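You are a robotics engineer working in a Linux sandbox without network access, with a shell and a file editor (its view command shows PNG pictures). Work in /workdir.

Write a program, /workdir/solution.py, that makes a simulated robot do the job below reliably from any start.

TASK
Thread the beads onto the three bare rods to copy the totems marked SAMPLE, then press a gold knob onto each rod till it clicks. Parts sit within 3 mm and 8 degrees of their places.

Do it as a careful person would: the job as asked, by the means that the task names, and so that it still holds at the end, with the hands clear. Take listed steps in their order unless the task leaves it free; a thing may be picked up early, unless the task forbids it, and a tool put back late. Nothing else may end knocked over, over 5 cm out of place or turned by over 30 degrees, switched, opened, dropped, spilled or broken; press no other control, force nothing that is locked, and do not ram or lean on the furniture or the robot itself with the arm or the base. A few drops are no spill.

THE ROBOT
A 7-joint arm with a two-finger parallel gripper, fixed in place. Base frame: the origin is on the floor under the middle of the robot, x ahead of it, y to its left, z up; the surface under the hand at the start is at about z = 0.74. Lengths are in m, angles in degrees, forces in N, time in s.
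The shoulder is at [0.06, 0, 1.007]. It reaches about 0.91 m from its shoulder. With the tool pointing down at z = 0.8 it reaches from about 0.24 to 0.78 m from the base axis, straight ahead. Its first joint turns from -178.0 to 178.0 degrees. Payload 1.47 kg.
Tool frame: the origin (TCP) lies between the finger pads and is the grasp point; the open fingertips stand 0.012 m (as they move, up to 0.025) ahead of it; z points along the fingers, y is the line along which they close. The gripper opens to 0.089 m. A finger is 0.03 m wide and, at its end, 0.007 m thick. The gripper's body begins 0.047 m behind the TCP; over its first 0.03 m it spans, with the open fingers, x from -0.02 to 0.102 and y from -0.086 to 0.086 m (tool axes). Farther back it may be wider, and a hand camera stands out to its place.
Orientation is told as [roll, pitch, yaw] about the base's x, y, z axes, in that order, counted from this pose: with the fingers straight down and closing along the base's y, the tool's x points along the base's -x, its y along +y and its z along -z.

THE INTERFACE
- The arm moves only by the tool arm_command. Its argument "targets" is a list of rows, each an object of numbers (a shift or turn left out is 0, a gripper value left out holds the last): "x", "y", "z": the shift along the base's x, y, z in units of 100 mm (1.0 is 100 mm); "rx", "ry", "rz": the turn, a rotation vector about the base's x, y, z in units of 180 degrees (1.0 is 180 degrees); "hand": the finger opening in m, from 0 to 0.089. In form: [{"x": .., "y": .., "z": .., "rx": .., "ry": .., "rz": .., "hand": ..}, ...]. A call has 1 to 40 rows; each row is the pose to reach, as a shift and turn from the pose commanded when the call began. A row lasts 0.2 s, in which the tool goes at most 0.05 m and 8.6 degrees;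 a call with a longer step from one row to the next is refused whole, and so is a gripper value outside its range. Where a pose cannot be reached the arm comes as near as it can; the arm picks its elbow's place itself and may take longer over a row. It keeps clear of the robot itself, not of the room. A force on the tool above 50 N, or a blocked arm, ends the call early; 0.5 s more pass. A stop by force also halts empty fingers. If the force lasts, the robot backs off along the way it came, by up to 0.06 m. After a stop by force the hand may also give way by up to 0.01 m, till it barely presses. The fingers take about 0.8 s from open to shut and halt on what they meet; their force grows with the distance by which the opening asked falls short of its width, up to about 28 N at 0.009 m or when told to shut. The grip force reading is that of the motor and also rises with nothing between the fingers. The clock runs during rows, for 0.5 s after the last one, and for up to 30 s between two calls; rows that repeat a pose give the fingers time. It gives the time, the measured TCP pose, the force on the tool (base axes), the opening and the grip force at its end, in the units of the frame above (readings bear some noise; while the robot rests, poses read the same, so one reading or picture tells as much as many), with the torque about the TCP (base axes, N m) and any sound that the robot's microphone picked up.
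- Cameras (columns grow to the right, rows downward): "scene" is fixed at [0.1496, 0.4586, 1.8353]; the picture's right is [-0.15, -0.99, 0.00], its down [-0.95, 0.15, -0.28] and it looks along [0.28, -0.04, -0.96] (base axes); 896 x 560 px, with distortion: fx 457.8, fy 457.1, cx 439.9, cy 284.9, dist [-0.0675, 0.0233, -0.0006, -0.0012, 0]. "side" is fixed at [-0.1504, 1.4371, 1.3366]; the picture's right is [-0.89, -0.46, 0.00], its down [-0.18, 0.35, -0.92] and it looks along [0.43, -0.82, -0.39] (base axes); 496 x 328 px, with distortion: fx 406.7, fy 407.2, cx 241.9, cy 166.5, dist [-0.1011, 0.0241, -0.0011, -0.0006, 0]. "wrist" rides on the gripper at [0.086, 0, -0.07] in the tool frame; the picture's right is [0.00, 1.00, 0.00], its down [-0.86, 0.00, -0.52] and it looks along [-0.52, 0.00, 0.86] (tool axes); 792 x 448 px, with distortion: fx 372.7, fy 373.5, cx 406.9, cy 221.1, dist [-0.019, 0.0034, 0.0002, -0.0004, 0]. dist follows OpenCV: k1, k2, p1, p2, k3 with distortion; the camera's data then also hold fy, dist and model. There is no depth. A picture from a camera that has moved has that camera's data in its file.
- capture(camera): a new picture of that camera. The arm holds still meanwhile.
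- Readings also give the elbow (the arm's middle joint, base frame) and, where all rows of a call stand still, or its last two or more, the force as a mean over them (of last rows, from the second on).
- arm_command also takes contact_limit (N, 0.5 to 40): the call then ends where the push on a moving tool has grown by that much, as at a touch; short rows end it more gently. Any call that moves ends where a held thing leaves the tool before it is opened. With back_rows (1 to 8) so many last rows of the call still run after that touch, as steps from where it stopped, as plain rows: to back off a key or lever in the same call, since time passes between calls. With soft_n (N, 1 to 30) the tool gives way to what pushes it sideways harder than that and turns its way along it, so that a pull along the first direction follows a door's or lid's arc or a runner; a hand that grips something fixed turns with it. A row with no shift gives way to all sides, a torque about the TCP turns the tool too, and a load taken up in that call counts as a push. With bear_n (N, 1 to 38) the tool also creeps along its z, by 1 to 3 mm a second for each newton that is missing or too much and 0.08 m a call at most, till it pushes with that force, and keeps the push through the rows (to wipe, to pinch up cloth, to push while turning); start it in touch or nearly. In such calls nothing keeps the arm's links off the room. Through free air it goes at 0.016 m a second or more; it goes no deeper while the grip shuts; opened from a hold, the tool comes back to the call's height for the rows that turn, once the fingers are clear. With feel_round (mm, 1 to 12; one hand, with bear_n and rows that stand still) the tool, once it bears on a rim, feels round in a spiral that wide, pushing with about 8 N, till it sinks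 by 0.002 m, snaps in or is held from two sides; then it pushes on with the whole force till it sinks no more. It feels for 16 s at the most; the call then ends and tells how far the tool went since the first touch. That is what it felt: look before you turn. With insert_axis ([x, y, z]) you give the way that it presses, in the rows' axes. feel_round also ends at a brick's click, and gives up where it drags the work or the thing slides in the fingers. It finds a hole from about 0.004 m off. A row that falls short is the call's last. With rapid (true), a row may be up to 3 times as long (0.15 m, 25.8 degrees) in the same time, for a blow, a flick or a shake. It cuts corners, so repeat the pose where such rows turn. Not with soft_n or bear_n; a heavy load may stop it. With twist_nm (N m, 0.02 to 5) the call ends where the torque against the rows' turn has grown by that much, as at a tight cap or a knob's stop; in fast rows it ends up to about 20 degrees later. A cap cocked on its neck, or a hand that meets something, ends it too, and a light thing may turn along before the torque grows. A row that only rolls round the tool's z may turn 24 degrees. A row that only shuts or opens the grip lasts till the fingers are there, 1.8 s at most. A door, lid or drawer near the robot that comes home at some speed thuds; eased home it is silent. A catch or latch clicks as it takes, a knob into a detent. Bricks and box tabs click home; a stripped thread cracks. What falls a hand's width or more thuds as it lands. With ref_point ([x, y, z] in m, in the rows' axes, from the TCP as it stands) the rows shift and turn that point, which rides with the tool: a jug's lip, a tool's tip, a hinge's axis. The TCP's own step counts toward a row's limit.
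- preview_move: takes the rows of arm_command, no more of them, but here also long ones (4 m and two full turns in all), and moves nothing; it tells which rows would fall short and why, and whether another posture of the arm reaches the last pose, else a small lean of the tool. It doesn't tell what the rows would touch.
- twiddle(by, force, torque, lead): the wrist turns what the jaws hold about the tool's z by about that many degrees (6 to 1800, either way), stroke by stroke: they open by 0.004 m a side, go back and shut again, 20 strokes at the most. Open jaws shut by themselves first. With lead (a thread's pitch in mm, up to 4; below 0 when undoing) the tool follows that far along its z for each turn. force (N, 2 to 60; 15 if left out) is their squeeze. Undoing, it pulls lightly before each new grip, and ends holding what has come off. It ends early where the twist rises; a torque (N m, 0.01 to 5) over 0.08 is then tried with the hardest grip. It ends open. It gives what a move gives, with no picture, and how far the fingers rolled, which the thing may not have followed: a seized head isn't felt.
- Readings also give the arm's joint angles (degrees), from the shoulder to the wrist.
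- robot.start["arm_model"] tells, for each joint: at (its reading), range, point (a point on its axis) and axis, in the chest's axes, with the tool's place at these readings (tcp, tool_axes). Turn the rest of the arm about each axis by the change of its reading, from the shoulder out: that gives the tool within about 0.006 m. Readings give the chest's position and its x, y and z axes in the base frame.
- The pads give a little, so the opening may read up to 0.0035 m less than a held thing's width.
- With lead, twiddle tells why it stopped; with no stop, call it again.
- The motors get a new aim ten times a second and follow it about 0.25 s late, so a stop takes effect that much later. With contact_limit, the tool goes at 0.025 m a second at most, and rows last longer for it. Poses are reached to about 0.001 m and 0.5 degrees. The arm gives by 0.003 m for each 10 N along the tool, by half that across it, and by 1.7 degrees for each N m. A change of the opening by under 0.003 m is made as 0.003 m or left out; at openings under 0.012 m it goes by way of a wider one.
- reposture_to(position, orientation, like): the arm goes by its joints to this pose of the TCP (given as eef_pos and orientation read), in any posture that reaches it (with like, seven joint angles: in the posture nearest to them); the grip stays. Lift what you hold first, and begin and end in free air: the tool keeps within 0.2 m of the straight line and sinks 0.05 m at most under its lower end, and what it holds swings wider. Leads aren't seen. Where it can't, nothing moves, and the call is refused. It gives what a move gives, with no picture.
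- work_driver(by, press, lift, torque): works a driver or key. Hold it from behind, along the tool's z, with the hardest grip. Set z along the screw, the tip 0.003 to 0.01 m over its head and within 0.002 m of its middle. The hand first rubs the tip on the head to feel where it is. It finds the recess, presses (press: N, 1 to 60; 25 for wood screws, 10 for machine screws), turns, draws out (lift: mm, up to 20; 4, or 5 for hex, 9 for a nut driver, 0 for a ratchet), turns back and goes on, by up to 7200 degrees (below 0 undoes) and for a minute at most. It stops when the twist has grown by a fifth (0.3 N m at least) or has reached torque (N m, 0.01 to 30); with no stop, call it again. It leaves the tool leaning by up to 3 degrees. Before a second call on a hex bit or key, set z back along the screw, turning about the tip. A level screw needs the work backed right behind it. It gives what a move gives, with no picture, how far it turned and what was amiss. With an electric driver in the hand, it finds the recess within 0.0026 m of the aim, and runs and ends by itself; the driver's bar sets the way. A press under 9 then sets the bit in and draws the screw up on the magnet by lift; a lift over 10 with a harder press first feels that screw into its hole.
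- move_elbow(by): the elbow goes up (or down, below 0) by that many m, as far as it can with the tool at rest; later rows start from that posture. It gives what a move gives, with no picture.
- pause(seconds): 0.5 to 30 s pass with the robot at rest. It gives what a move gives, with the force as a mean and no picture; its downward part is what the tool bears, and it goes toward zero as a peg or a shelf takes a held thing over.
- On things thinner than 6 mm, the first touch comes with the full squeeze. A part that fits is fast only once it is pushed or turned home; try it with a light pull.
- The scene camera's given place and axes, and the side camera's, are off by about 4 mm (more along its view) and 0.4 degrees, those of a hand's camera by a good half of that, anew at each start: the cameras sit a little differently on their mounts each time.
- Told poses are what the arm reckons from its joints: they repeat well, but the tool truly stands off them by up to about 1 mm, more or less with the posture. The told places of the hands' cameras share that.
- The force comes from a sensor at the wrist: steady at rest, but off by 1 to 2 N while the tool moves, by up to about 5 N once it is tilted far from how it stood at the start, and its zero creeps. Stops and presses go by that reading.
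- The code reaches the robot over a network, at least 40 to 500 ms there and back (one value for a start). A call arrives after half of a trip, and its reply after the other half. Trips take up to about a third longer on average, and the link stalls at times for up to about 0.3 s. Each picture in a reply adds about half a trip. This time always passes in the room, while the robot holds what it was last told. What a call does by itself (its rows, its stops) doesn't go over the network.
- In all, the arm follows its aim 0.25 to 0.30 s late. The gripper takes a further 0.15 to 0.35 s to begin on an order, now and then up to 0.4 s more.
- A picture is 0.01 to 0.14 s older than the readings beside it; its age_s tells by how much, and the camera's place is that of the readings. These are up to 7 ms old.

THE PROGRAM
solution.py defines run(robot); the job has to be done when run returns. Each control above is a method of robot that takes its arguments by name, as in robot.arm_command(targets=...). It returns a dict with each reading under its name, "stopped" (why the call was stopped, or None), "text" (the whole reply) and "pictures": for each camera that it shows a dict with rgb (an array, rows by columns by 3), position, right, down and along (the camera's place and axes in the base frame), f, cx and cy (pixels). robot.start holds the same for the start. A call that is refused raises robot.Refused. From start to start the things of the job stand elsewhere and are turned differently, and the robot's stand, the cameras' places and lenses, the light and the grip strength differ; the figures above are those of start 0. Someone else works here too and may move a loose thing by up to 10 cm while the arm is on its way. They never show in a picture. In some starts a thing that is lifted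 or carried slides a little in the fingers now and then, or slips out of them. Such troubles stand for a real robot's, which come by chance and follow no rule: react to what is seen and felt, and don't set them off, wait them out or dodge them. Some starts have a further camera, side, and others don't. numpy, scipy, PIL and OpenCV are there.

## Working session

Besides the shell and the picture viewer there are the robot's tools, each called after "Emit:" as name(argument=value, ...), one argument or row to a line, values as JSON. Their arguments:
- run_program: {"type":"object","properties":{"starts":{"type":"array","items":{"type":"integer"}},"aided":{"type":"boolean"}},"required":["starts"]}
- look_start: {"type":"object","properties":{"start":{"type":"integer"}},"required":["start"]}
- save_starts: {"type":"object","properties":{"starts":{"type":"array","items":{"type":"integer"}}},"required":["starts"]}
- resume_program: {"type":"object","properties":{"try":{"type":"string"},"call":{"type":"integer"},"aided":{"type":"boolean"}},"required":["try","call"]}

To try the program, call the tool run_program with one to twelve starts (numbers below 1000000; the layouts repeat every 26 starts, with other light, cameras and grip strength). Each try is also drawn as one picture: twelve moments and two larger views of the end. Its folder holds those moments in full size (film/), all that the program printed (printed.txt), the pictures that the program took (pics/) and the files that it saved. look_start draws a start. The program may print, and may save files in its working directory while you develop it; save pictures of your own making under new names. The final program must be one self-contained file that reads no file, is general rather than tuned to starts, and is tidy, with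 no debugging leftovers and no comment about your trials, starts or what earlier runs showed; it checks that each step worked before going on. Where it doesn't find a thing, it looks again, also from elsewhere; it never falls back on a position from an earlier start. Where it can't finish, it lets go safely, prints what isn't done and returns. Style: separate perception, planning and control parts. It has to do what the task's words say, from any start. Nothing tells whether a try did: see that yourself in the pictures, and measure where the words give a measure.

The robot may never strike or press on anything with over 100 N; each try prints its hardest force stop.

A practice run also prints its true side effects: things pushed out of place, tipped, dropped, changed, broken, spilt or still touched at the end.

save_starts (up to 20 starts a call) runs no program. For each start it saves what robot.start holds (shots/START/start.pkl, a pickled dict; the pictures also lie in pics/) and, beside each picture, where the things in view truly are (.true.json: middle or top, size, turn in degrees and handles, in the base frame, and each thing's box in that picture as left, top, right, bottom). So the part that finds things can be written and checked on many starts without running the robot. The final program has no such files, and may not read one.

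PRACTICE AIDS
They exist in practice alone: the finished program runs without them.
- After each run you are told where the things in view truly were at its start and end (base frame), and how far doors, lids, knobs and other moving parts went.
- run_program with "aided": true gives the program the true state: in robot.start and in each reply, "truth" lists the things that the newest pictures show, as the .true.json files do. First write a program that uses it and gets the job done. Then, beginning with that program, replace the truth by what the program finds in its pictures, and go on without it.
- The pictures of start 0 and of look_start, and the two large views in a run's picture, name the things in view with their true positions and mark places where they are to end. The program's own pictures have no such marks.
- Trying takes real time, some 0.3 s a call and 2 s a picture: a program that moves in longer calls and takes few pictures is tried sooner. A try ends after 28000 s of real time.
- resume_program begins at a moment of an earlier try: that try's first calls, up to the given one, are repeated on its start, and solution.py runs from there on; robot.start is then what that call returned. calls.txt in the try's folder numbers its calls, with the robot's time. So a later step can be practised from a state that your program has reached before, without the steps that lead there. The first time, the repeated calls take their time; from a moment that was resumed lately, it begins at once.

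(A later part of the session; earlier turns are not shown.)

```bash
cd /workdir; cat src/00_head.py src/10_things.py src/20_views.py src/22_finding.py
```

```text
"""Copies the sample totems: threads the beads onto the rods and presses the knobs on.

Lengths are in m, angles in degrees and places in the robot's base frame, unless noted.
"""
import copy
from collections import Counter
from contextlib import suppress
from dataclasses import dataclass, field, replace
from functools import partial

import cv2
import numpy as np
from scipy.linalg import block_diag
from scipy.ndimage import gaussian_filter1d
from scipy.spatial.transform import Rotation

# ======================================================================================
# Geometry
# ======================================================================================

UP = np.array([0.0, 0.0, 1.0])
TABLE_Z = 0.74
SHOULDER = np.array([0.06, 0.0, 1.007])
FULL_OPENING = 0.089
CAMERA_SEAT = np.array([0.086, 0.0, -0.07])  # in the tool frame


class Trouble(Exception):
    """A step did not work out."""


class BadGrip(Trouble):
    """The held part has to be grasped anew."""


class Hopeless(Trouble):
    """Trying again won't help."""


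def unit(v):
    return v / np.linalg.norm(v, axis=-1, keepdims=True)


def wrap(angle):
    return (angle + 180.0) % 360.0 - 180.0


def sind(angle):
    return np.sin(np.radians(angle))


def cosd(angle):
    return np.cos(np.radians(angle))


def level(heading):
    """The level unit vector with this heading."""
    return np.array([cosd(heading), sind(heading), 0.0])


def heading_of(v):
    return float(np.degrees(np.arctan2(v[1], v[0])))


def angle_between(a, b):
    return float(np.degrees(np.arccos(np.clip(unit(a) @ unit(b), -1.0, 1.0))))


def azimuth(p):
    return heading_of(p - SHOULDER)


def radius(p):
    return float(np.hypot(*(p - SHOULDER)[:2]))


def around_shoulder(r, heading, z):
    return np.r_[(SHOULDER + r * level(heading))[:2], z]


def at_height(p, z):
    return np.array([p[0], p[1], z])


def turned(rotation_vector):
    return cv2.Rodrigues(np.asarray(rotation_vector, float))[0]


def rotation_between(axes, other_axes):
    return Rotation.from_matrix(other_axes @ axes.T).as_rotvec()


def box_corners(low, high):
    return np.array([[x, y, z] for x in (low[0], high[0]) for y in (low[1], high[1])
                     for z in (low[2], high[2])])


@dataclass(frozen=True, eq=False)
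class Pose:
    """A pose of the tool.

    The camera side of the hand heads `turn` degrees to the left of straight outward.
    A positive `tilt` raises the camera and points the fingers that way; `roll` leans
    the hand about its heading.
    """
    p: np.ndarray
    turn: float = 0.0
    tilt: float = 0.0
    roll: float = 0.0

    @classmethod
    def headed(cls, p, heading, tilt=0.0, roll=0.0):
        return cls(p, wrap(heading - azimuth(p)), tilt, roll)

    @classmethod
    def from_axes(cls, p, axes, near_turn):
        heading, tilt, roll = Rotation.from_matrix(axes * [1, -1, -1]).as_euler("ZXY", degrees=True)[[0, 2, 1]]
        return cls(p, near_turn + wrap(heading - azimuth(p) - near_turn), -tilt, roll)

    @property
    def heading(self):
        return azimuth(self.p) + self.turn

    @property
    def axes(self):
        return (turned(UP * np.radians(self.heading)) @ turned([np.radians(self.roll), 0, 0])
                @ turned([0, -np.radians(self.tilt), 0])) * [1, -1, -1]

    def moved_to(self, p):
        """The same orientation at another place."""
        return replace(self, p=p, turn=self.turn + wrap(azimuth(self.p) - azimuth(p)))

    def shifted(self, by):
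        return self.moved_to(self.p + by)

    def blend(self, other, share):
        """A pose on the way to another, swinging round the shoulder."""
        a, b = (np.array([radius(q.p), azimuth(q.p), q.p[2], q.turn, q.tilt, q.roll]) for q in (self, other))
        mix = a + (b - a) * share
        return Pose(around_shoulder(*mix[:3]), *mix[3:])

    def span(self, other):
        """The length and the angle of the way to another pose."""
        arc = np.radians(azimuth(other.p) - azimuth(self.p)) * max(radius(self.p), radius(other.p))
        length = np.linalg.norm([radius(other.p) - radius(self.p), arc, other.p[2] - self.p[2]])
        angle = np.hypot(other.heading - self.heading, other.tilt - self.tilt) + abs(other.roll - self.roll)
        return length, angle


def tool_axes(reading):
    return Rotation.from_euler("xyz", reading["orientation"], degrees=True).as_matrix() * [-1, 1, -1]


# ======================================================================================
# The shapes of the things and of the hand
# ======================================================================================

TABLE_HALF = np.array([0.6, 0.35])
ROD_RADIUS, ROD_SPACING, ROD_SPARE = 0.004, 0.085, 0.014
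PLATE_HALF = np.array([0.125, 0.04])
PLATE_TOP, PLATE_BEVEL = TABLE_Z + 0.02, 0.001
SAMPLE_TOP = TABLE_Z + 0.11
SAMPLE_HALF = np.array([0.135, 0.05])
BORE_RADIUS, BORE_CHAMFER = 0.0045, 0.0012
KNOB_DROOP, SOCKET_DEPTH = 9.0, 0.0113  # the rod's way into a knob before the catch
GLOSS_INSET = 0.5  # pixels by which the outline of a glossy, round thing seems to lie inside the true one


def circle(r, z, count=48):
    angles = np.linspace(0, 2 * np.pi, count, endpoint=False)
    return np.c_[r * np.cos(angles), r * np.sin(angles), np.full(count, z)]


class Shape:
    """A turned shape: its profile (radius, height), the height of its waist and half its band's width, in mm."""

    def __init__(self, name, waist, profile, band=0.0):
        self.name, self.waist, self.band = name, waist / 1000, band / 1000
        self.profile = np.array(profile) / 1000
        self.radius, self.height = self.profile.max(axis=0)
        self.reversible = abs(2 * self.waist - self.height) < 1e-4
        self.cloud = np.concatenate([circle(r, z) for r, z in self.profile])


DISC = Shape("disc", 6, [(12, 0), (24.7, 1.8), (26, 4.8), (26, 7.2), (24.7, 10.2), (12, 12)], band=4.2)
BALL = Shape("ball", 16, [(np.sqrt(19.5 ** 2 - (z - 16) ** 2), z) for z in (0, 2, 5, 8.5, 12, 16, 20, 23.5, 27, 30, 32)])
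BARREL = Shape("barrel", 14, [(12.3, 0), (14.4, 7), (15, 14), (14.4, 21), (12.3, 28)])
DIAMOND = Shape("diamond", 12, [(9.5, 0), (22.5, 7.7), (22.5, 16.3), (9.5, 24)], band=4.3)
BELL = Shape("bell", 5, [(23.3, 0), (24, 3), (24, 6.5), (22.6, 10), (20.7, 14), (18, 18), (14, 21), (10, 24)])
KNOB = Shape("knob", 12, [(9.1, 0), (12.1, 3), (12.45, 12), (11.9, 17), (10.3, 20), (8.3, 23), (6.2, 26), (3.3, 29), (1, 31.4)])
BEAD_SHAPES = (DISC, BALL, BARREL, DIAMOND, BELL)
GOLD_KNOB = ("gold", KNOB)


def height_of(stack):
    return sum(shape.height for _, shape in stack)


def name_of(kind):
    return f"{kind[0]} {kind[1].name}"


@dataclass(eq=False)
class Part:
    """A bead or a knob: the middle of its waist, and its axis from foot to head."""
    colour: str
    shape: Shape
    centre: np.ndarray
    axis: np.ndarray = field(default_factory=UP.copy)

    @property
    def kind(self):
        return self.colour, self.shape

    @property
    def foot(self):
        return self.centre - self.axis * self.shape.waist

    @property
    def upright(self):
        return self.axis[2] > 0.985

    def held_by(self, tcp, axes):
        """This part in the frame of a tool."""
        return replace(self, centre=(self.centre - tcp) @ axes, axis=self.axis @ axes)

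    def carried_to(self, tcp, axes):
        """This part, given in the tool frame, in the base frame."""
        return replace(self, centre=axes @ self.centre + tcp, axis=axes @ self.axis)

    def place(self, points):
        """Points of the shape's own frame in the base frame."""
        side = unit(np.cross(self.axis, UP if abs(self.axis[2]) < 0.9 else [1.0, 0.0, 0.0]))
        return points @ np.array([side, np.cross(self.axis, side), self.axis]) + self.foot

    @property
    def cloud(self):
        return self.place(self.shape.cloud)

    def nudge(self, shift, turn):
        self.centre, self.axis = self.centre + shift, turned(turn) @ self.axis

    def contours(self, view, reach):
        """The outline, the crease where the band meets the near face, and in a fine search the bore's mouth."""
        shape, cloud = self.shape, self.cloud
        facing = unit(view.position - self.centre) @ self.axis
        points, pixels, normals = view.outline(cloud)
        if shape.band and abs(facing) > 0.3 and view.depth(self.centre) > 0.15:  # close up, the crease is too soft
            face = view.outline(cloud[np.sign(facing) * (shape.cloud[:, 2] - shape.waist) > 0.99 * shape.band])
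            apart = np.linalg.norm(pixels[:, None] - face[1], axis=2).min(axis=1) > reach + 1.5
            found = [(*face, 0.0), (points[apart], pixels[apart], normals[apart], GLOSS_INSET)]
        else:
            found = [(points, pixels, normals, GLOSS_INSET)]
        if reach <= 4 and view.scale(self.centre) > 600 and abs(facing) > 0.45 and shape is not KNOB:
            depth = shape.height - BORE_CHAMFER if facing > 0 else BORE_CHAMFER
            found.append((*view.outline(self.place(circle(BORE_RADIUS, depth)), step=1.5), 0.0))
        return found


@dataclass(eq=False)
class Plate:
    """A plate with three rods in a row: the middle of its top face, the row's heading, and what each rod carries."""
    centre: np.ndarray
    heading: float
    stacks: list = field(default_factory=lambda: [[], [], []])  # (colour, shape) from the bottom up
    rod_lengths: tuple = (0.0, 0.0, 0.0)  # zero while unknown

    def rod(self, index):
        return self.centre + (index - 1) * ROD_SPACING * level(self.heading)

    def tip(self, index):
        return self.rod(index) + UP * self.rod_lengths[index]

    def free_length(self, index):
        return self.rod_lengths[index] - height_of(self.stacks[index])

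    def parts(self, index):
        stack = self.stacks[index]
        return [Part(colour, shape, self.rod(index) + UP * (height_of(stack[:i]) + shape.waist))
                for i, (colour, shape) in enumerate(stack)]

    def topped(self, index, kind):
        """The same plate with one more part on a rod."""
        return replace(self, stacks=[stack + [kind] * (i == index) for i, stack in enumerate(self.stacks)])

    def place(self, points):
        return points @ np.array([level(self.heading), level(self.heading + 90), UP]) + self.centre

    @property
    def corners(self):
        return self.place(np.c_[np.array([[1, 1], [-1, 1], [-1, -1], [1, -1]]) * PLATE_HALF, np.full(4, -PLATE_BEVEL)])

    def nudge(self, shift, turn):
        self.centre, self.heading = self.centre + shift, self.heading + np.degrees(turn[2])

    def contours(self, view, reach):
        """The outlines of the beads and rods and the edges of the top face, as far as they aren't covered."""
        bodies = [(part.cloud, GLOSS_INSET) for index in range(3) for part in self.parts(index)]
        bodies += [(np.concatenate([circle(ROD_RADIUS, -z, 16) for z in np.linspace(0.001, self.free_length(index), 9)])
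                    + self.tip(index), 0.0) for index in range(3) if self.free_length(index) > 0.005]
        bodies.sort(key=lambda body: -body[0][:, 2].mean())
        rim = np.concatenate([np.linspace(a, b, 12, endpoint=False) for a, b in zip(self.corners, np.roll(self.corners, -1, 0))])
        found, covered = [], np.zeros(view.size[::-1], np.uint8)
        for cloud, inset in bodies + [(rim, 0.0)]:
            points, pixels, normals = view.outline(cloud, step=4.0)
            bare = view.lookup(covered | view.near_paint if cloud is rim else covered, pixels) == 0
            found.append((points[bare], pixels[bare], normals[bare], inset))
            cv2.fillConvexPoly(covered, np.int32(pixels + 3 * normals), 1)
        return found


@dataclass(eq=False)
class Table:
    """The table top: its middle, and the heading of its long side, with the wall on the left of that."""
    centre: np.ndarray
    heading: float

    def margin(self, points):
        """How far points lie inside the edges."""
        along = np.abs((points - self.centre) @ level(self.heading))
        return np.minimum(TABLE_HALF[0] - along, TABLE_HALF[1] - np.abs(TABLE_HALF[1] - self.from_wall(points)))

    def from_wall(self, points):
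        return TABLE_HALF[1] - (points - self.centre) @ level(self.heading + 90)


def fingertip(opening):
    """How far the fingertips stand ahead of the TCP; they swing on links as they shut."""
    return np.sqrt(0.055 ** 2 - (opening / 2 - 0.0089) ** 2) - 0.03


def finger_boxes(opening):
    """Boxes (low corner, high corner) in the tool frame that hold the fingers."""
    tip, half = fingertip(opening), opening / 2
    left = [((-0.0152, half, tip - 0.04), (0.0152, half + 0.0075, tip)),
            ((-0.0152, half, tip - 0.04), (0.0152, half + 0.013, tip - 0.017)),
            ((-0.016, half - 0.002, tip - 0.06), (0.016, half + 0.022, tip - 0.04)),
            ((-0.018, 0.012, -0.06), (0.018, half + 0.042, tip - 0.055))]
    right = [((x0, -y1, z0), (x1, -y0, z1)) for (x0, y0, z0), (x1, y1, z1) in left]
    return np.array(left + right)


def hand_boxes(opening):
    """The same for the whole hand: fingers, palm, camera, body and flange."""
    wide = max(0.06, opening / 2 + 0.042)
    return np.concatenate([finger_boxes(opening), [((-0.021, -wide, -0.077), (0.021, wide, -0.047)),
                                                   ((0.0, -0.022, -0.1), (0.108, 0.022, -0.047)),
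                                                   ((-0.04, -0.062, -0.16), (0.04, 0.062, -0.077)),
                                                   ((-0.05, -0.05, -0.3), (0.05, 0.05, -0.16))]])


# ======================================================================================
# Perception: pictures, colours and edges
# ======================================================================================

UNSEEN, OTHER, TABLE, GREY, WHITE = range(5)
PAINTS = {"red": (-6, 14, 0.58), "orange": (14, 32, 0.62), "yellow": (32, 62, 0.58), "green": (80, 165, 0.25),
          "blue": (-160, -110, 0.3), "pink": (-50, -6, 0.33)}  # least hue, most hue, least saturation
LABELS = {"white": WHITE} | {name: WHITE + 1 + i for i, name in enumerate(PAINTS)}
GOLDEN = [LABELS["yellow"], LABELS["orange"]]
LABEL_COUNT = WHITE + 1 + len(PAINTS)
TABLE_TINT = np.float32([1.0, 0.815, 0.65])  # the table's colour under a neutral light


class Calibration:
    """How far the seven joints and the camera's seat are off their told values, in units of what is likely."""
    JOINT_PLAY, SEAT_PLAY, AIM_PLAY = 0.0025, 0.003, 0.005  # rad, m, rad

    def __init__(self, arm_model):
        self.model = arm_model
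        self.errors, self.certainty = np.zeros(13), np.eye(13)

    def effects(self, joint_angles, point, camera_axes=np.zeros((3, 3))):
        """The shift of a point of the hand, and the turn, that each error causes."""
        points, axes = np.array(self.model["point"]), np.array(self.model["axis"])
        points += SHOULDER - points[0]
        for j, change in enumerate(np.radians(np.subtract(joint_angles, self.model["at"]))):
< truncated lines 378-478 >
...m(lengths)
        along = np.linspace(0, ends[-1], int(np.clip(ends[-1] / step, 20, 400)), endpoint=False)
        i = np.searchsorted(ends, along, side="right")
        share = ((along - ends[i]) / lengths[i] + 1)[:, None]
        points = cloud[order[i]] * (1 - share) + cloud[order[i + 1]] * share
        return points, self.project(points), sides[i, ::-1] * [1, -1] / lengths[i, None]

    def edge_offsets(self, pixels, normals, reach):
        """How far along each normal the likeliest edge lies; NaN where there is none."""
        offsets = np.arange(-reach - 2, reach + 2.01, 0.5)
        profile = 0
        for aside in (-1, 0, 1):
            at = pixels[:, None] + aside * (normals[:, ::-1] * [1, -1])[:, None] + offsets[:, None] * normals[:, None]
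            profile += cv2.remap(self.tones, at.astype(np.float32), None, cv2.INTER_CUBIC, borderMode=cv2.BORDER_REPLICATE)
        slope = np.linalg.norm(gaussian_filter1d(profile, 1.5, axis=1, order=1, mode="nearest"), axis=2) * 2 / 3
        inner = slope[:, 1:-1]
        peaks = (inner >= slope[:, :-2]) & (inner > slope[:, 2:]) & (np.abs(offsets[1:-1]) <= reach) & (inner > 1.2)
        merit = peaks * inner * np.exp(-0.5 * (offsets[1:-1] / reach) ** 2)
        best, rows = merit.argmax(axis=1) + 1, np.arange(len(pixels))
        before, peak, after = (slope[rows, best + k] for k in (-1, 0, 1))
        found = offsets[best] + 0.25 * (before - after) / np.minimum(before - 2 * peak + after, -1e-6)
        return np.where(merit.max(axis=1) > 0, found, np.nan)

    def label_colours(self, table_rgb):
        """Sorts the pixels by colour, with the table as the reference for the light."""
        balanced = cv2.GaussianBlur(self.rgb.astype(np.float32), (0, 0), 0.8) * np.float32(TABLE_TINT / table_rgb)
        hue, saturation, value = cv2.split(cv2.cvtColor(balanced, cv2.COLOR_RGB2HSV))
        hue = wrap(hue)
        coarse = np.uint8(np.clip(cv2.resize(value, None, fx=0.125, fy=0.125, interpolation=cv2.INTER_AREA) * 100, 0, 255))
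        surround = cv2.resize(cv2.medianBlur(coarse, 31), tuple(self.size)) / 100
        labels = np.full(value.shape, OTHER, np.uint8)
        labels[(np.abs(hue - 26) < 10) & (np.abs(saturation - 0.35) < 0.13) & (np.abs(value - 1) < 0.55)] = TABLE
        labels[(saturation < 0.18) & (value > 0.25) & (value < 1.1)] = GREY
        labels[(saturation < 0.3) & (value > 1.22 * np.maximum(surround, 0.9))] = WHITE
        for name, (low, high, least) in PAINTS.items():
            labels[(hue >= low) & (hue < high) & (saturation > least) & (value > 0.16)] = LABELS[name]
        labels[self.hidden] = UNSEEN
        self.labels, self.brightness = labels, value
        self.near_paint = grown(cv2.morphologyEx(np.uint8(labels >= WHITE), cv2.MORPH_OPEN, np.ones((3, 3))), 5)


def grown(image, by):
    return cv2.dilate(np.uint8(image), cv2.getStructuringElement(cv2.MORPH_ELLIPSE, (2 * by + 1,) * 2)) > 0


def motions(*columns):
    """The ways in which a fit may move a thing, each as a likely (shift, turn) or just a shift."""
    return np.array([np.r_[np.ravel(column), np.zeros(3)][:6] for column in columns]).T


SLIDING = motions([0.02, 0, 0], [0, 0.02, 0])
SLIDING_AND_TURNING = motions([0.02, 0, 0], [0, 0.02, 0], [0, 0, 0, 0, 0, 0.5])


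def measure_edges(view, thing, reach):
    """The visible contour points of a thing, their normals and the offsets of the edges from them."""
    found = []
    for points, pixels, normals, inset in thing.contours(view, reach):
        free = view.inside(pixels, border=3) & ~view.lookup(view.hidden, pixels)
        if free.any():
            offsets = view.edge_offsets(pixels[free] - inset * normals[free], normals[free], reach)
            found.append((points[free], normals[free], offsets))
    return [np.concatenate(part) for part in zip(*found)] if found else (np.zeros((0, 3)), np.zeros((0, 2)), np.zeros(0))


def misfit(view, thing):
    """The mean distance between a thing's contours and the edges: 0 to 2, in pixels, less strict close up."""
    offsets = measure_edges(view, thing, 3)[2] / max(1.0, view.scale(thing.centre) / 1500)
    return float(np.mean(np.fmin(np.abs(offsets), 2.0))) if len(offsets) > 10 else 2.0


def fit_to_edges(sightings, freedom, reaches, calibration=None):
    """Moves things, and betters the calibration if given, till their contours lie on the edges in the pictures.

    `sightings` lists (view, thing), `freedom` maps each thing to its motions, and
    `reaches` tells for each round how many pixels away an edge is looked for.
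    """
    slots, count = {}, 0
    for thing, ways in freedom.items():
        slots[thing], count = slice(count, count + ways.shape[1]), count + ways.shape[1]
    prior = block_diag(np.eye(count), calibration.certainty) if calibration else np.eye(count)
    moved = np.zeros(len(prior))
    for reach in reaches:
        slopes, gaps = [], []
        for view, thing in sightings:
            points, normals, offsets = measure_edges(view, thing, reach)
            points, normals, offsets = (values[~np.isnan(offsets)] for values in (points, normals, offsets))
            local = (points - view.position) @ view.axes.T
            pull = normals * view.focal / local[:, 2:]
            pull = np.c_[pull, -(pull * local[:, :2]).sum(axis=1) / local[:, 2]] @ view.axes
            slope = np.zeros((len(points), len(moved)))
            slope[:, slots[thing]] = np.c_[pull, np.cross(points - thing.centre, pull)] @ freedom[thing]
            if calibration:
                slope[:, count:] = -np.c_[pull, np.cross(points - view.position, pull)] @ view.effects
            slopes.append(slope)
            gaps.append(offsets)
        slopes, gaps, step = np.concatenate(slopes), np.concatenate(gaps), np.zeros(len(moved))
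        for tolerance in np.maximum(0.4, reach / np.array([1.5, 3.0, 5.0, 5.0])):
            weighted = slopes.T / (1 + ((gaps - slopes @ step) / tolerance) ** 2) / max(1.5, reach / 2) ** 2
            certainty = weighted @ slopes + prior
            step = np.linalg.solve(certainty, weighted @ gaps - prior @ moved)
        moved += step
        for thing, ways in freedom.items():
            thing.nudge(*np.split(ways @ step[slots[thing]], 2))
        if calibration:
            calibration.errors += step[count:]
    if calibration:
        calibration.certainty = np.linalg.inv(np.linalg.inv(certainty)[count:, count:])


# ======================================================================================
# Perception: finding the table, the plates and the loose parts
# ======================================================================================

CELL = 0.005
GRID = np.dstack(np.meshgrid(np.arange(-0.7, 1.3, CELL), np.arange(-1.2, 1.2, CELL), indexing="ij"))


def grid_at(z):
    return np.dstack([GRID, np.full(GRID.shape[:2], z)])


def table_colour(views, spot):
    """The colour of the table round a spot on it."""
    points = grid_at(TABLE_Z)[np.linalg.norm(GRID - spot[:2], axis=2) < 0.2]
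    colours = []
    for view in views:
        pixels = view.project(points)
        at = np.rint(pixels[view.inside(pixels) & ~view.lookup(view.hidden, pixels)]).astype(int)
        colours.append(cv2.blur(np.float32(view.rgb), (3, 3))[at[:, 1], at[:, 0]])
    colours = np.concatenate(colours) + 1
    ratios = colours / colours.sum(axis=1, keepdims=True)
    odd = np.linalg.norm(ratios - np.median(ratios, axis=0), axis=1)
    return colours[odd < np.median(odd)].mean(axis=0)


def best_match(evidence, pattern, extent, allowed=True, step=4):
    """Where a pattern(along, across) fits a map best: its score, place and heading."""
    offsets = np.dstack(np.meshgrid(*[np.arange(-int(extent / CELL), int(extent / CELL) + 1) * CELL] * 2, indexing="ij"))
    best = (-np.inf, None, None)
    for heading in range(0, 180, step):
        kernel = np.float32(pattern(offsets @ level(heading)[:2], offsets @ level(heading + 90)[:2]))
        scores = np.where(allowed, cv2.filter2D(np.float32(evidence), -1, kernel, borderType=cv2.BORDER_CONSTANT), -np.inf)
        cell = np.unravel_index(scores.argmax(), scores.shape)
        best = max(best, (scores[cell], GRID[cell], float(heading)), key=lambda match: match[0])
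    return best


def find_table(views, colour):
    """The rectangle that has the table's hue inside and other hues round it."""
    def pattern(along, across):
        out = np.maximum(np.abs(along) - TABLE_HALF[0], np.abs(across) - TABLE_HALF[1])
        return np.select([out < -0.06, out < 0, out < 0.06], [0.3, 1.0, -1.0])

    alike = seen = 0
    for view in views:
        shade = np.log((cv2.GaussianBlur(np.float32(view.rgb), (0, 0), 2.0) + 1) / colour)
        likeness = np.exp(-((shade[..., 0] + shade[..., 2] - 2 * shade[..., 1]) / 0.07) ** 2
                          - ((shade[..., 0] - shade[..., 2]) / 0.18) ** 2 - (shade[..., 1] / 0.6) ** 2)
        pixels = view.project(grid_at(TABLE_Z))
        alike += view.lookup((likeness - 0.3) * ~view.hidden, pixels)
        seen += view.lookup(~view.hidden, pixels)
    _, place, heading = best_match(alike / np.maximum(seen, 1), pattern, 0.8, step=3)
    centre = np.r_[place, TABLE_Z]
    return Table(centre, heading if sind(heading - azimuth(centre)) < 0 else heading - 180)


def find_base(views, table):
    """The grey plate that lies on the table, or None."""
    def pattern(along, across):
        out = np.maximum(np.abs(along) - PLATE_HALF[0], np.abs(across) - PLATE_HALF[1])
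        face, ring = out < 0, (out > 0) & (out < 0.025)
        return (face / face.sum() - ring / ring.sum()) / 2

    maps = np.array([view.labels_at(grid_at(PLATE_TOP)) for view in views])
    evidence = ((maps == GREY).sum(axis=0) - (maps == TABLE).sum(axis=0)) / np.maximum((maps != UNSEEN).sum(axis=0), 1)
    score, place, heading = best_match(evidence, pattern, 0.165, table.margin(grid_at(TABLE_Z)) > 0.02)
    if score < 0.4:
        return None
    base = Plate(np.r_[place, PLATE_TOP], heading)
    fit_to_edges([(view, base) for view in views], {base: SLIDING_AND_TURNING}, (8, 4, 2))
    return base


def find_sample(views, table):
    """The row of three coloured columns, headed from left to right as the robot sees it, or None."""
    def pattern(along, across):
        spots = sum(np.hypot(along - k * ROD_SPACING, across) < 0.011 for k in (-1, 0, 1))
        return spots / spots.sum()

    allowed = table.margin(grid_at(TABLE_Z)) > -0.02
    painted = seen = 0
    for z in SAMPLE_TOP + np.arange(0.005, 0.12, 0.01):
        labels = np.array([view.labels_at(grid_at(z)[allowed]) for view in views])
        painted, seen = painted + (labels >= WHITE).sum(axis=0), seen + (labels != UNSEEN).sum(axis=0)
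    evidence = np.zeros(allowed.shape)
    evidence[allowed] = painted / np.maximum(seen, 10)
    score, place, heading = best_match(evidence, pattern, 0.1, allowed)
    if score < 0.55:
        return None
    centre = np.r_[place, SAMPLE_TOP]
    return Plate(centre, heading if sind(heading - azimuth(centre)) < 0 else heading - 180)


def resting(colour, shape, spot, axis):
    """A part with this axis whose lowest point touches the table."""
    part = Part(colour, shape, spot, unit(axis))
    part.centre = part.centre + UP * (TABLE_Z - part.cloud[:, 2].min())
    return part


def leaning(lean, heading):
    return cosd(lean) * UP + sind(lean) * level(heading)


def colour_blobs(view):
    """The colour and the convex outline of each patch of paint; gold counts as yellow."""
    for colour, label in LABELS.items():
        patch = view.labels == label
        if colour == "yellow":
            patch |= (view.labels == LABELS["orange"]) & (view.brightness < 0.9)
        patch = cv2.morphologyEx(np.uint8(patch), cv2.MORPH_CLOSE, np.ones((3, 3)))
        for contour in cv2.findContours(patch, cv2.RETR_EXTERNAL, cv2.CHAIN_APPROX_SIMPLE)[0]:
            hull = cv2.convexHull(contour)
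            if cv2.contourArea(hull) > 60:
                yield colour, hull


def centroid(polygon):
    moments = cv2.moments(np.float32(polygon))
    return np.array([moments["m10"], moments["m01"]]) / moments["m00"]


def best_fit(view, colour, hull, guesses, keep):
    """Of these (shape, axis) guesses, the part that suits a patch best, after its misfit."""
    middle, area, fits = centroid(hull), cv2.contourArea(hull), []
    for shape, axis in guesses:
        part = resting(colour, shape, view.on_level(middle, TABLE_Z + 0.012), axis)
        pixels = view.outline(part.cloud)[1]
        part.centre = part.centre + view.on_level(middle, part.centre[2]) - view.on_level(centroid(pixels), part.centre[2])
        if 0.45 < area / cv2.contourArea(np.float32(pixels)) < 1.3:
            fits.append((misfit(view, part), part))
    fits = [part for _, part in sorted(fits, key=lambda fit: fit[0])[:keep]]
    for part in fits:
        freedom = SLIDING if abs(part.axis[2]) > 0.999 else SLIDING_AND_TURNING
        if part.shape is BALL and freedom is not SLIDING:
            freedom = np.c_[freedom, motions(np.r_[0, 0, 0, 0.2 * unit(np.cross(UP, part.axis))])]
        fit_to_edges([(view, part)], {part: freedom}, (max(4, round(0.004 * view.scale(part.centre))), 4, 2))
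    return min(((misfit(view, part), part) for part in fits), key=lambda fit: fit[0], default=(2.0, None))


STANDING = [(shape, UP) for shape in BEAD_SHAPES]
LYING_KNOB = [(KNOB, leaning(90 + KNOB_DROOP, heading)) for heading in range(0, 360, 15)]
FALLEN = ([(shape, level(heading)) for shape in (BARREL, DIAMOND, DISC) for heading in range(0, 180, 15)]
          + [(BALL, leaning(lean, heading)) for lean in (45, 65, 85) for heading in range(0, 360, 15)]
          + [(BELL, -UP)])


def main_paint(view, part):
    return WHITE + 1 + view.shares(part.cloud)[WHITE + 1:].argmax()


def detect_parts(view, table):
    """The loose parts that a picture shows whole, each with its misfit."""
    found = []
    for colour, hull in colour_blobs(view):
        patch = cv2.fillConvexPoly(np.zeros(view.labels.shape, np.uint8), hull, 1) > 0
        rim = view.labels[grown(patch, 4) & ~patch]
        cut = not view.inside(hull[:, 0], border=2).all() or np.mean(rim == UNSEEN) > 0.1
        glare = colour == "white" and np.mean(rim > WHITE) > 0.2
        if cut or glare or table.margin(view.on_level(centroid(hull), TABLE_Z + 0.012)) < 0:
            continue
        fits = [best_fit(view, colour, hull, STANDING, 5)]
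        if colour == "yellow":  # a knob's highlights outshine its outline, so it is fitted to the plain patch
            fits.append(best_fit(view.showing(patch), "gold", hull, LYING_KNOB + [(KNOB, UP)], 3))
        if min(fit[0] for fit in fits) > 0.6:
            error, part = best_fit(view, colour, hull, FALLEN, 5)
            fits.append((error + 0.2, part))
        error, part = min(fits, key=lambda fit: fit[0])
        if error < 0.85 and (part.shape is KNOB or colour == "white" or main_paint(view, part) == LABELS[colour]):
            found.append((part, error))
    return found
```

Emit:
run_program(
  starts=[106,109,86,111,113,114],
  aided=true,
)

```text
start 106: the program ran to its end; ended at 949 s after 537 calls; force stops 0; side effects: none; picture: runs/020_start106/film.png
truly, at the start (base frame, m): totem base middle [0.34, 0.481, 0.829], turned -45.0 degrees; green bell bead middle [0.066, 0.803, 0.752], turned 36.0 degrees; white ball bead middle [0.656, 0.577, 0.756], turned 8.0 degrees; pink disc bead middle [0.368, 0.293, 0.746], turned 27.0 degrees; yellow barrel bead middle [0.107, 0.443, 0.754], turned -33.0 degrees; blue diamond bead middle [0.392, 0.612, 0.752], turned 93.0 degrees; blue bell bead middle [0.232, 0.447, 0.752], turned 55.0 degrees; yellow disc bead middle [0.647, 0.228, 0.746], turned -33.0 degrees; red ball bead middle [0.17, 0.576, 0.756], turned -111.0 degrees; white disc bead middle [0.193, 0.729, 0.746], turned 133.0 degrees; green barrel bead middle [0.355, 0.723, 0.754], turned -28.0 degrees; pink diamond bead middle [0.66, 0.351, 0.752], turned 136.0 degrees; blue disc bead middle [0.473, 0.261, 0.746], turned -55.0 degrees; orange bell bead middle [0.499, 0.505, 0.752], turned -105.0 degrees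; blue barrel bead middle [0.059, 0.679, 0.754], turned -58.0 degrees; white diamond bead middle [0.3, 0.394, 0.752], turned 154.0 degrees
truly, at the end (base frame, m): totem base middle [0.339, 0.481, 0.829], turned -45.0 degrees; green bell bead middle [0.279, 0.541, 0.772], turned -25.0 degrees; white ball bead middle [0.279, 0.541, 0.8], turned -28.0 degrees; pink disc bead middle [0.279, 0.541, 0.822], turned 69.0 degrees; yellow barrel bead middle [0.279, 0.542, 0.842], turned -52.0 degrees; blue diamond bead middle [0.279, 0.541, 0.868], turned 101.0 degrees; blue bell bead middle [0.339, 0.481, 0.772], turned 17.0 degrees; yellow disc bead middle [0.339, 0.481, 0.79], turned 0.0 degrees; red ball bead middle [0.339, 0.481, 0.812], turned -135.0 degrees; white disc bead middle [0.34, 0.48, 0.834], turned 128.0 degrees; green barrel bead middle [0.339, 0.481, 0.854], turned -24.0 degrees; pink diamond bead middle [0.34, 0.481, 0.88], turned 163.0 degrees; blue disc bead middle [0.34, 0.481, 0.898], turned -27.0 degrees; orange bell bead middle [0.399, 0.42, 0.772], turned -159.0 degrees; blue barrel bead middle [0.4, 0.421, 0.798], turned -157.0 degrees; white diamond bead middle [0.4, 0.421, 0.824], turned 135.0 degrees
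All three totems are built and their knobs have clicked.

start 109: the program ran to its end; ended at 755 s after 489 calls; force stops 0; side effects: none; picture: runs/020_start109/film.png
truly, at the start (base frame, m): totem base middle [0.437, 0.3, 0.829], turned -88.0 degrees; green bell bead middle [0.503, 0.683, 0.752], turned 47.0 degrees; white ball bead middle [0.536, 0.215, 0.756], turned -153.0 degrees; pink disc bead middle [0.363, 0.042, 0.746], turned 18.0 degrees; yellow barrel bead middle [0.298, 0.112, 0.754], turned 24.0 degrees; blue diamond bead middle [0.451, 0.119, 0.752], turned 6.0 degrees; blue bell bead middle [0.414, 0.476, 0.752], turned 23.0 degrees; yellow disc bead middle [0.561, -0.073, 0.746], turned -93.0 degrees; red ball bead middle [0.303, 0.195, 0.756], turned 2.0 degrees; white disc bead middle [0.231, 0.534, 0.746], turned -111.0 degrees; green barrel bead middle [0.516, 0.504, 0.754], turned -155.0 degrees; pink diamond bead middle [0.285, 0.036, 0.752], turned -87.0 degrees; blue disc bead middle [0.64, 0.098, 0.746], turned 166.0 degrees; orange bell bead middle [0.304, 0.303, 0.752], turned -2.0 degrees; blue barrel bead middle [0.525, 0.406, 0.754], turned 112.0 degrees; white diamond bead middle [0.547, 0.321, 0.752], turned -130.0 degrees
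truly, at the end (base frame, m): totem base middle [0.437, 0.299, 0.829], turned -88.0 degrees; green bell bead middle [0.433, 0.385, 0.772], turned -24.0 degrees; white ball bead middle [0.434, 0.384, 0.8], turned -129.0 degrees; pink disc bead middle [0.434, 0.384, 0.822], turned 57.0 degrees; yellow barrel bead middle [0.434, 0.384, 0.842], turned 45.0 degrees; blue diamond bead middle [0.434, 0.384, 0.868], turned 50.0 degrees; blue bell bead middle [0.437, 0.299, 0.772], turned -8.0 degrees; yellow disc bead middle [0.437, 0.299, 0.79], turned -44.0 degrees; red ball bead middle [0.437, 0.299, 0.812], turned 9.0 degrees; white disc bead middle [0.437, 0.299, 0.834], turned -147.0 degrees; green barrel bead middle [0.437, 0.299, 0.854], turned -166.0 degrees; pink diamond bead middle [0.437, 0.299, 0.88], turned -58.0 degrees; blue disc bead middle [0.437, 0.299, 0.898], turned -165.0 degrees; orange bell bead middle [0.44, 0.214, 0.772], turned -14.0 degrees; blue barrel bead middle [0.44, 0.214, 0.798], turned 121.0 degrees; white diamond bead middle [0.441, 0.214, 0.824], turned -126.0 degrees
Not done: right totem: the gold knob could not be put on its rod

start 86: the program ran to its end; ended at 827 s after 524 calls; force stops 0; side effects: none; picture: runs/020_start86/film.png
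truly, at the start (base frame, m): totem base middle [0.737, 0.215, 0.829], turned -136.0 degrees; green bell bead middle [0.318, 0.656, 0.752], turned -6.0 degrees; white ball bead middle [0.75, 0.059, 0.756], turned -64.0 degrees; pink disc bead middle [0.645, 0.055, 0.746], turned -40.0 degrees; yellow barrel bead middle [0.37, 0.096, 0.754], turned 112.0 degrees; blue diamond bead middle [0.519, 0.109, 0.752], turned 150.0 degrees; blue bell bead middle [0.422, 0.33, 0.752], turned 129.0 degrees; yellow disc bead middle [0.442, 0.054, 0.746], turned 21.0 degrees; red ball bead middle [0.173, 0.669, 0.756], turned -149.0 degrees; white disc bead middle [0.116, 0.472, 0.746], turned 118.0 degrees; green barrel bead middle [0.17, 0.308, 0.754], turned -126.0 degrees; pink diamond bead middle [0.569, 0.377, 0.752], turned -84.0 degrees; blue disc bead middle [0.431, 0.173, 0.746], turned -78.0 degrees; orange bell bead middle [0.337, 0.35, 0.752], turned -140.0 degrees; blue barrel bead middle [0.387, 0.575, 0.754], turned -176.0 degrees; white diamond bead middle [0.452, 0.478, 0.752], turned -47.0 degrees
truly, at the end (base frame, m): totem base middle [0.737, 0.215, 0.829], turned -136.0 degrees; green bell bead middle [0.675, 0.156, 0.772], turned -66.0 degrees; white ball bead middle [0.675, 0.157, 0.8], turned -71.0 degrees; pink disc bead middle [0.676, 0.156, 0.822], turned -58.0 degrees; yellow barrel bead middle [0.676, 0.156, 0.842], turned 95.0 degrees; blue diamond bead middle [0.676, 0.156, 0.868], turned 151.0 degrees; blue bell bead middle [0.737, 0.215, 0.772], turned 57.0 degrees; yellow disc bead middle [0.737, 0.215, 0.79], turned -32.0 degrees; red ball bead middle [0.738, 0.215, 0.812], turned 138.0 degrees; white disc bead middle [0.737, 0.215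, 0.834], turned -8.0 degrees; green barrel bead middle [0.737, 0.215, 0.854], turned 97.0 degrees; pink diamond bead middle [0.736, 0.215, 0.88], turned -104.0 degrees; blue disc bead middle [0.736, 0.215, 0.898], turned -146.0 degrees; orange bell bead middle [0.798, 0.274, 0.772], turned 140.0 degrees; blue barrel bead middle [0.798, 0.273, 0.798], turned 117.0 degrees; white diamond bead middle [0.799, 0.274, 0.824], turned -124.0 degrees
All three totems are built and their knobs have clicked.

start 111: the program ran to its end; ended at 788 s after 522 calls; force stops 0; side effects: none; picture: runs/020_start111/film.png
truly, at the start (base frame, m): totem base middle [0.539, 0.088, 0.829], turned -89.0 degrees; green bell bead middle [0.679, -0.005, 0.752], turned -65.0 degrees; white ball bead middle [0.462, -0.081, 0.756], turned 78.0 degrees; pink disc bead middle [0.53, -0.264, 0.746], turned -101.0 degrees; yellow barrel bead middle [0.377, -0.164, 0.754], turned 138.0 degrees; blue diamond bead middle [0.491, -0.156, 0.752], turned -138.0 degrees; blue bell bead middle [0.647, 0.135, 0.752], turned -152.0 degrees; yellow disc bead middle [0.754, -0.18, 0.746], turned -72.0 degrees; red ball bead middle [0.603, 0.444, 0.756], turned -143.0 degrees; white disc bead middle [0.561, 0.316, 0.746], turned -154.0 degrees; green barrel bead middle [0.458, 0.234, 0.754], turned 159.0 degrees; pink diamond bead middle [0.77, 0.044, 0.752], turned 49.0 degrees; blue disc bead middle [0.794, -0.065, 0.746], turned -25.0 degrees; orange bell bead middle [0.427, 0.112, 0.752], turned -59.0 degrees; blue barrel bead middle [0.49, 0.296, 0.754], turned 167.0 degrees; white diamond bead middle [0.379, -0.073, 0.752], turned -105.0 degrees
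truly, at the end (base frame, m): totem base middle [0.539, 0.088, 0.829], turned -89.0 degrees; green bell bead middle [0.538, 0.172, 0.772], turned -28.0 degrees; white ball bead middle [0.537, 0.173, 0.8], turned 124.0 degrees; pink disc bead middle [0.538, 0.172, 0.822], turned -39.0 degrees; yellow barrel bead middle [0.537, 0.172, 0.842], turned -171.0 degrees; blue diamond bead middle [0.538, 0.172, 0.868], turned -85.0 degrees; blue bell bead middle [0.539, 0.088, 0.772], turned -163.0 degrees; yellow disc bead middle [0.539, 0.088, 0.79], turned -43.0 degrees; red ball bead middle [0.539, 0.088, 0.812], turned 168.0 degrees; white disc bead middle [0.539, 0.087, 0.834], turned -179.0 degrees; green barrel bead middle [0.539, 0.088, 0.854], turned 169.0 degrees; pink diamond bead middle [0.539, 0.088, 0.88], turned 56.0 degrees; blue disc bead middle [0.539, 0.087, 0.898], turned -5.0 degrees; orange bell bead middle [0.541, 0.003, 0.772], turned -84.0 degrees; blue barrel bead middle [0.54, 0.003, 0.798], turned 86.0 degrees; white diamond bead middle [0.54, 0.002, 0.824], turned -130.0 degrees
All three totems are built and their knobs have clicked.

start 113: the program ran to its end; ended at 907 s after 522 calls; force stops 0; side effects: none; picture: runs/020_start113/film.png
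truly, at the start (base frame, m): totem base middle [0.398, 0.411, 0.829], turned 133.0 degrees; green bell bead middle [0.619, 0.499, 0.752], turned -3.0 degrees; white ball bead middle [0.613, 0.172, 0.756], turned -128.0 degrees; pink disc bead middle [0.713, 0.121, 0.746], turned 163.0 degrees; yellow barrel bead middle [0.41, 0.25, 0.754], turned -158.0 degrees; blue diamond bead middle [0.732, 0.472, 0.752], turned 38.0 degrees; blue bell bead middle [0.188, 0.52, 0.752], turned -115.0 degrees; yellow disc bead middle [0.524, 0.442, 0.746], turned 84.0 degrees; red ball bead middle [0.256, 0.704, 0.756], turned -88.0 degrees; white disc bead middle [0.13, 0.619, 0.746], turned 43.0 degrees; green barrel bead middle [0.28, 0.633, 0.754], turned -81.0 degrees; pink diamond bead middle [0.772, 0.379, 0.752], turned -6.0 degrees; blue disc bead middle [0.577, 0.295, 0.746], turned -171.0 degrees; orange bell bead middle [0.338, 0.16, 0.752], turned 38.0 degrees; blue barrel bead middle [0.183, 0.326, 0.754], turned -52.0 degrees; white diamond bead middle [0.27, 0.232, 0.752], turned 84.0 degrees
truly, at the end (base frame, m): totem base middle [0.398, 0.411, 0.829], turned 133.0 degrees; green bell bead middle [0.339, 0.473, 0.772], turned -23.0 degrees; white ball bead middle [0.34, 0.474, 0.8], turned -74.0 degrees; pink disc bead middle [0.34, 0.473, 0.822], turned -135.0 degrees; yellow barrel bead middle [0.34, 0.473, 0.842], turned -132.0 degrees; blue diamond bead middle [0.34, 0.473, 0.868], turned 0.0 degrees; blue bell bead middle [0.398, 0.412, 0.772], turned -139.0 degrees; yellow disc bead middle [0.398, 0.412, 0.79], turned 87.0 degrees; red ball bead middle [0.398, 0.412, 0.812], turned -114.0 degrees; white disc bead middle [0.398, 0.411, 0.834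], turned 12.0 degrees; green barrel bead middle [0.398, 0.411, 0.854], turned -100.0 degrees; pink diamond bead middle [0.398, 0.412, 0.88], turned -14.0 degrees; blue disc bead middle [0.398, 0.412, 0.898], turned -150.0 degrees; orange bell bead middle [0.457, 0.349, 0.772], turned 7.0 degrees; blue barrel bead middle [0.457, 0.349, 0.798], turned -128.0 degrees; white diamond bead middle [0.456, 0.35, 0.824], turned 30.0 degrees
All three totems are built and their knobs have clicked.

start 114: the program ran to its end; ended at 861 s after 523 calls; force stops 0; side effects: none; picture: runs/020_start114/film.png
truly, at the start (base frame, m): totem base middle [0.27, 0.457, 0.829], turned -39.0 degrees; green bell bead middle [0.247, 0.648, 0.752], turned 134.0 degrees; white ball bead middle [0.436, 0.377, 0.756], turned -56.0 degrees; pink disc bead middle [0.601, 0.524, 0.746], turned -13.0 degrees; yellow barrel bead middle [0.401, 0.095, 0.754], turned 27.0 degrees; blue diamond bead middle [0.168, 0.336, 0.752], turned 96.0 degrees; blue bell bead middle [-0.024, 0.607, 0.752], turned -85.0 degrees; yellow disc bead middle [0.596, 0.204, 0.746], turned -71.0 degrees; red ball bead middle [0.081, 0.567, 0.756], turned 161.0 degrees; white disc bead middle [0.394, 0.548, 0.746], turned 7.0 degrees; green barrel bead middle [0.339, 0.292, 0.754], turned 146.0 degrees; pink diamond bead middle [0.464, 0.48, 0.752], turned -15.0 degrees; blue disc bead middle [0.527, 0.309, 0.746], turned -40.0 degrees; orange bell bead middle [0.367, 0.165, 0.752], turned 3.0 degrees; blue barrel bead middle [0.114, 0.743, 0.754], turned 154.0 degrees; white diamond bead middle [0.412, 0.261, 0.752], turned 109.0 degrees
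truly, at the end (base frame, m): totem base middle [0.27, 0.457, 0.829], turned -39.0 degrees; green bell bead middle [0.204, 0.511, 0.772], turned 142.0 degrees; white ball bead middle [0.204, 0.512, 0.8], turned -10.0 degrees; pink disc bead middle [0.205, 0.511, 0.822], turned 45.0 degrees; yellow barrel bead middle [0.204, 0.512, 0.842], turned 85.0 degrees; blue diamond bead middle [0.205, 0.511, 0.868], turned 98.0 degrees; blue bell bead middle [0.27, 0.458, 0.772], turned -119.0 degrees; yellow disc bead middle [0.27, 0.458, 0.79], turned -34.0 degrees; red ball bead middle [0.269, 0.458, 0.812], turned 142.0 degrees; white disc bead middle [0.269, 0.458, 0.834], turned 31.0 degrees; green barrel bead middle [0.269, 0.458, 0.854], turned 166.0 degrees; pink diamond bead middle [0.269, 0.458, 0.88], turned 1.0 degrees; blue disc bead middle [0.27, 0.458, 0.898], turned -8.0 degrees; orange bell bead middle [0.336, 0.404, 0.772], turned -31.0 degrees; blue barrel bead middle [0.335, 0.404, 0.798], turned 155.0 degrees; white diamond bead middle [0.336, 0.404, 0.824], turned 74.0 degrees
All three totems are built and their knobs have clicked.
```

```bash
cd /workdir; sed -n 25,135p src/20_views.py
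```

```text
        """The shift of a point of the hand, and the turn, that each error causes."""
        points, axes = np.array(self.model["point"]), np.array(self.model["axis"])
        points += SHOULDER - points[0]
        for j, change in enumerate(np.radians(np.subtract(joint_angles, self.model["at"]))):
            turn = turned(axes[j] * change).T
            points[j:], axes[j:] = (points[j:] - points[j]) @ turn + points[j], axes[j:] @ turn
        seat = np.kron(np.diag([self.SEAT_PLAY, self.AIM_PLAY]), camera_axes)
        return np.r_[np.c_[np.cross(axes, point - points), axes] * self.JOINT_PLAY, seat].T


class View:
    """A picture of the wrist camera. Its place follows the calibration, also when that is bettered later."""

    def __init__(self, picture, calibration, joint_angles, tcp, axes, opening):
        self.rgb, self.calibration = picture["rgb"], calibration
        self.tcp, self.tool_axes = tcp, axes
        self.told_position = np.array(picture["position"], float)
        u, _, vt = np.linalg.svd(np.array([picture["right"], picture["down"], picture["along"]], float))
        self.told_axes = u @ vt
        self.effects = calibration.effects(joint_angles, self.told_position, self.told_axes)
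        self.focal = np.array([picture["f"], picture.get("fy", picture["f"])])
        self.middle = np.array([picture["cx"], picture["cy"]])
        self.distortion = np.array(picture.get("dist", np.zeros(5)), float)
        self.size = np.array(self.rgb.shape[1::-1])
        self.tones = cv2.cvtColor(self.rgb.astype(np.float32), cv2.COLOR_RGB2YCrCb) * np.float32([0.5, 1, 1])
        self.hidden = self.mask([box_corners(*box) @ axes.T + tcp for box in finger_boxes(opening)], grow=4)
        self.labels = self.near_paint = self.brightness = None

    @property
    def position(self):
        return self.told_position + self.effects[:3] @ self.calibration.errors

    @property
    def axes(self):
        return self.told_axes @ turned(self.effects[3:] @ self.calibration.errors).T

    def depth(self, points):
        return (points - self.position) @ self.axes[2]

    def scale(self, point):
        """Pixels per metre at a point."""
        return self.focal[0] / max(self.depth(point), 1e-3)

    def project(self, points):
        local = (points - self.position) @ self.axes.T
        x, y = (np.clip(local[..., i] / np.maximum(local[..., 2], 1e-3), -3, 3) for i in (0, 1))
        k1, k2, p1, p2, k3 = self.distortion
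        rr = np.minimum(x * x + y * y, 3.0)
        gain = 1 + rr * (k1 + rr * (k2 + rr * k3))
        bent = [x * gain + 2 * p1 * x * y + p2 * (rr + 2 * x * x), y * gain + 2 * p2 * x * y + p1 * (rr + 2 * y * y)]
        return np.stack(bent, axis=-1) * self.focal + self.middle

    def on_level(self, pixel, z):
        """Where the ray of a pixel meets a level plane."""
        plain = ((np.asarray(pixel, float) - self.middle) / self.focal).reshape(1, 1, 2)
        ray = np.r_[cv2.undistortPoints(plain, np.eye(3), self.distortion).ravel(), 1.0] @ self.axes
        return self.position + ray * (z - self.position[2]) / min(ray[2], -1e-3)

    def inside(self, pixels, border=0):
        return np.all((pixels >= border) & (pixels <= self.size - 1 - border), axis=-1)

    def lookup(self, image, pixels):
        """An image's values at these pixels, and zero outside."""
        at = np.clip(np.rint(pixels), 0, self.size - 1).astype(int)
        return image[at[..., 1], at[..., 0]] * self.inside(pixels)

    def labels_at(self, points):
        return self.lookup(self.labels, self.project(points))

    def mask(self, clouds, grow=0):
        """The pixels covered by convex things."""
        image = np.zeros(self.size[::-1], np.uint8)
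        for cloud in clouds:
            cv2.fillConvexPoly(image, cv2.convexHull(np.rint(self.project(cloud)).astype(np.int32)), 1)
        return grown(image, grow)

    def without(self, clouds):
        """The same view with these things blanked out."""
        rest, blank = copy.copy(self), self.mask(clouds, grow=3)
        rest.hidden, rest.labels = self.hidden | blank, np.where(blank, UNSEEN, self.labels)
        return rest

    def shares(self, cloud):
        """For each label, its share of a thing's visible pixels; all zero if little of the thing can be seen."""
        counts = np.bincount(self.labels[self.mask([cloud])], minlength=LABEL_COUNT)
        counts[UNSEEN] = 0
        whole = cv2.contourArea(cv2.convexHull(np.float32(self.project(cloud))))
        return counts / max(counts.sum(), 1) * (self.depth(cloud).min() > 0.02 and counts.sum() > 0.4 * whole)

    def showing(self, patch):
        """The same view with nothing in it but a patch of pixels, with its bays and holes filled."""
        plain, filled = copy.copy(self), np.zeros(patch.shape, np.float32)
        if patch.any():
            cv2.fillConvexPoly(filled, cv2.convexHull(cv2.findNonZero(np.uint8(patch))), 30.0)
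        plain.tones = cv2.GaussianBlur(filled, (0, 0), 1.0)[..., None].repeat(3, axis=2)
        return plain

    def outline(self, cloud, step=2.5):
        """Points along the outline of a convex thing, their pixels and the outward normals."""
        corners = self.project(cloud)
        order = cv2.convexHull(corners.astype(np.float32), returnPoints=False)[:, 0]
        order = np.r_[order, order[0]]
        sides = np.diff(corners[order], axis=0)
        lengths = np.maximum(np.linalg.norm(sides, axis=1), 1e-9)
        ends = np.cumsum(lengths)
        along = np.linspace(0, ends[-1], int(np.clip(ends[-1] / step, 20, 400)), endpoint=False)
        i = np.searchsorted(ends, along, side="right")
        share = ((along - ends[i]) / lengths[i] + 1)[:, None]
        points = cloud[order[i]] * (1 - share) + cloud[order[i + 1]] * share
        return points, self.project(points), sides[i, ::-1] * [1, -1] / lengths[i, None]
```

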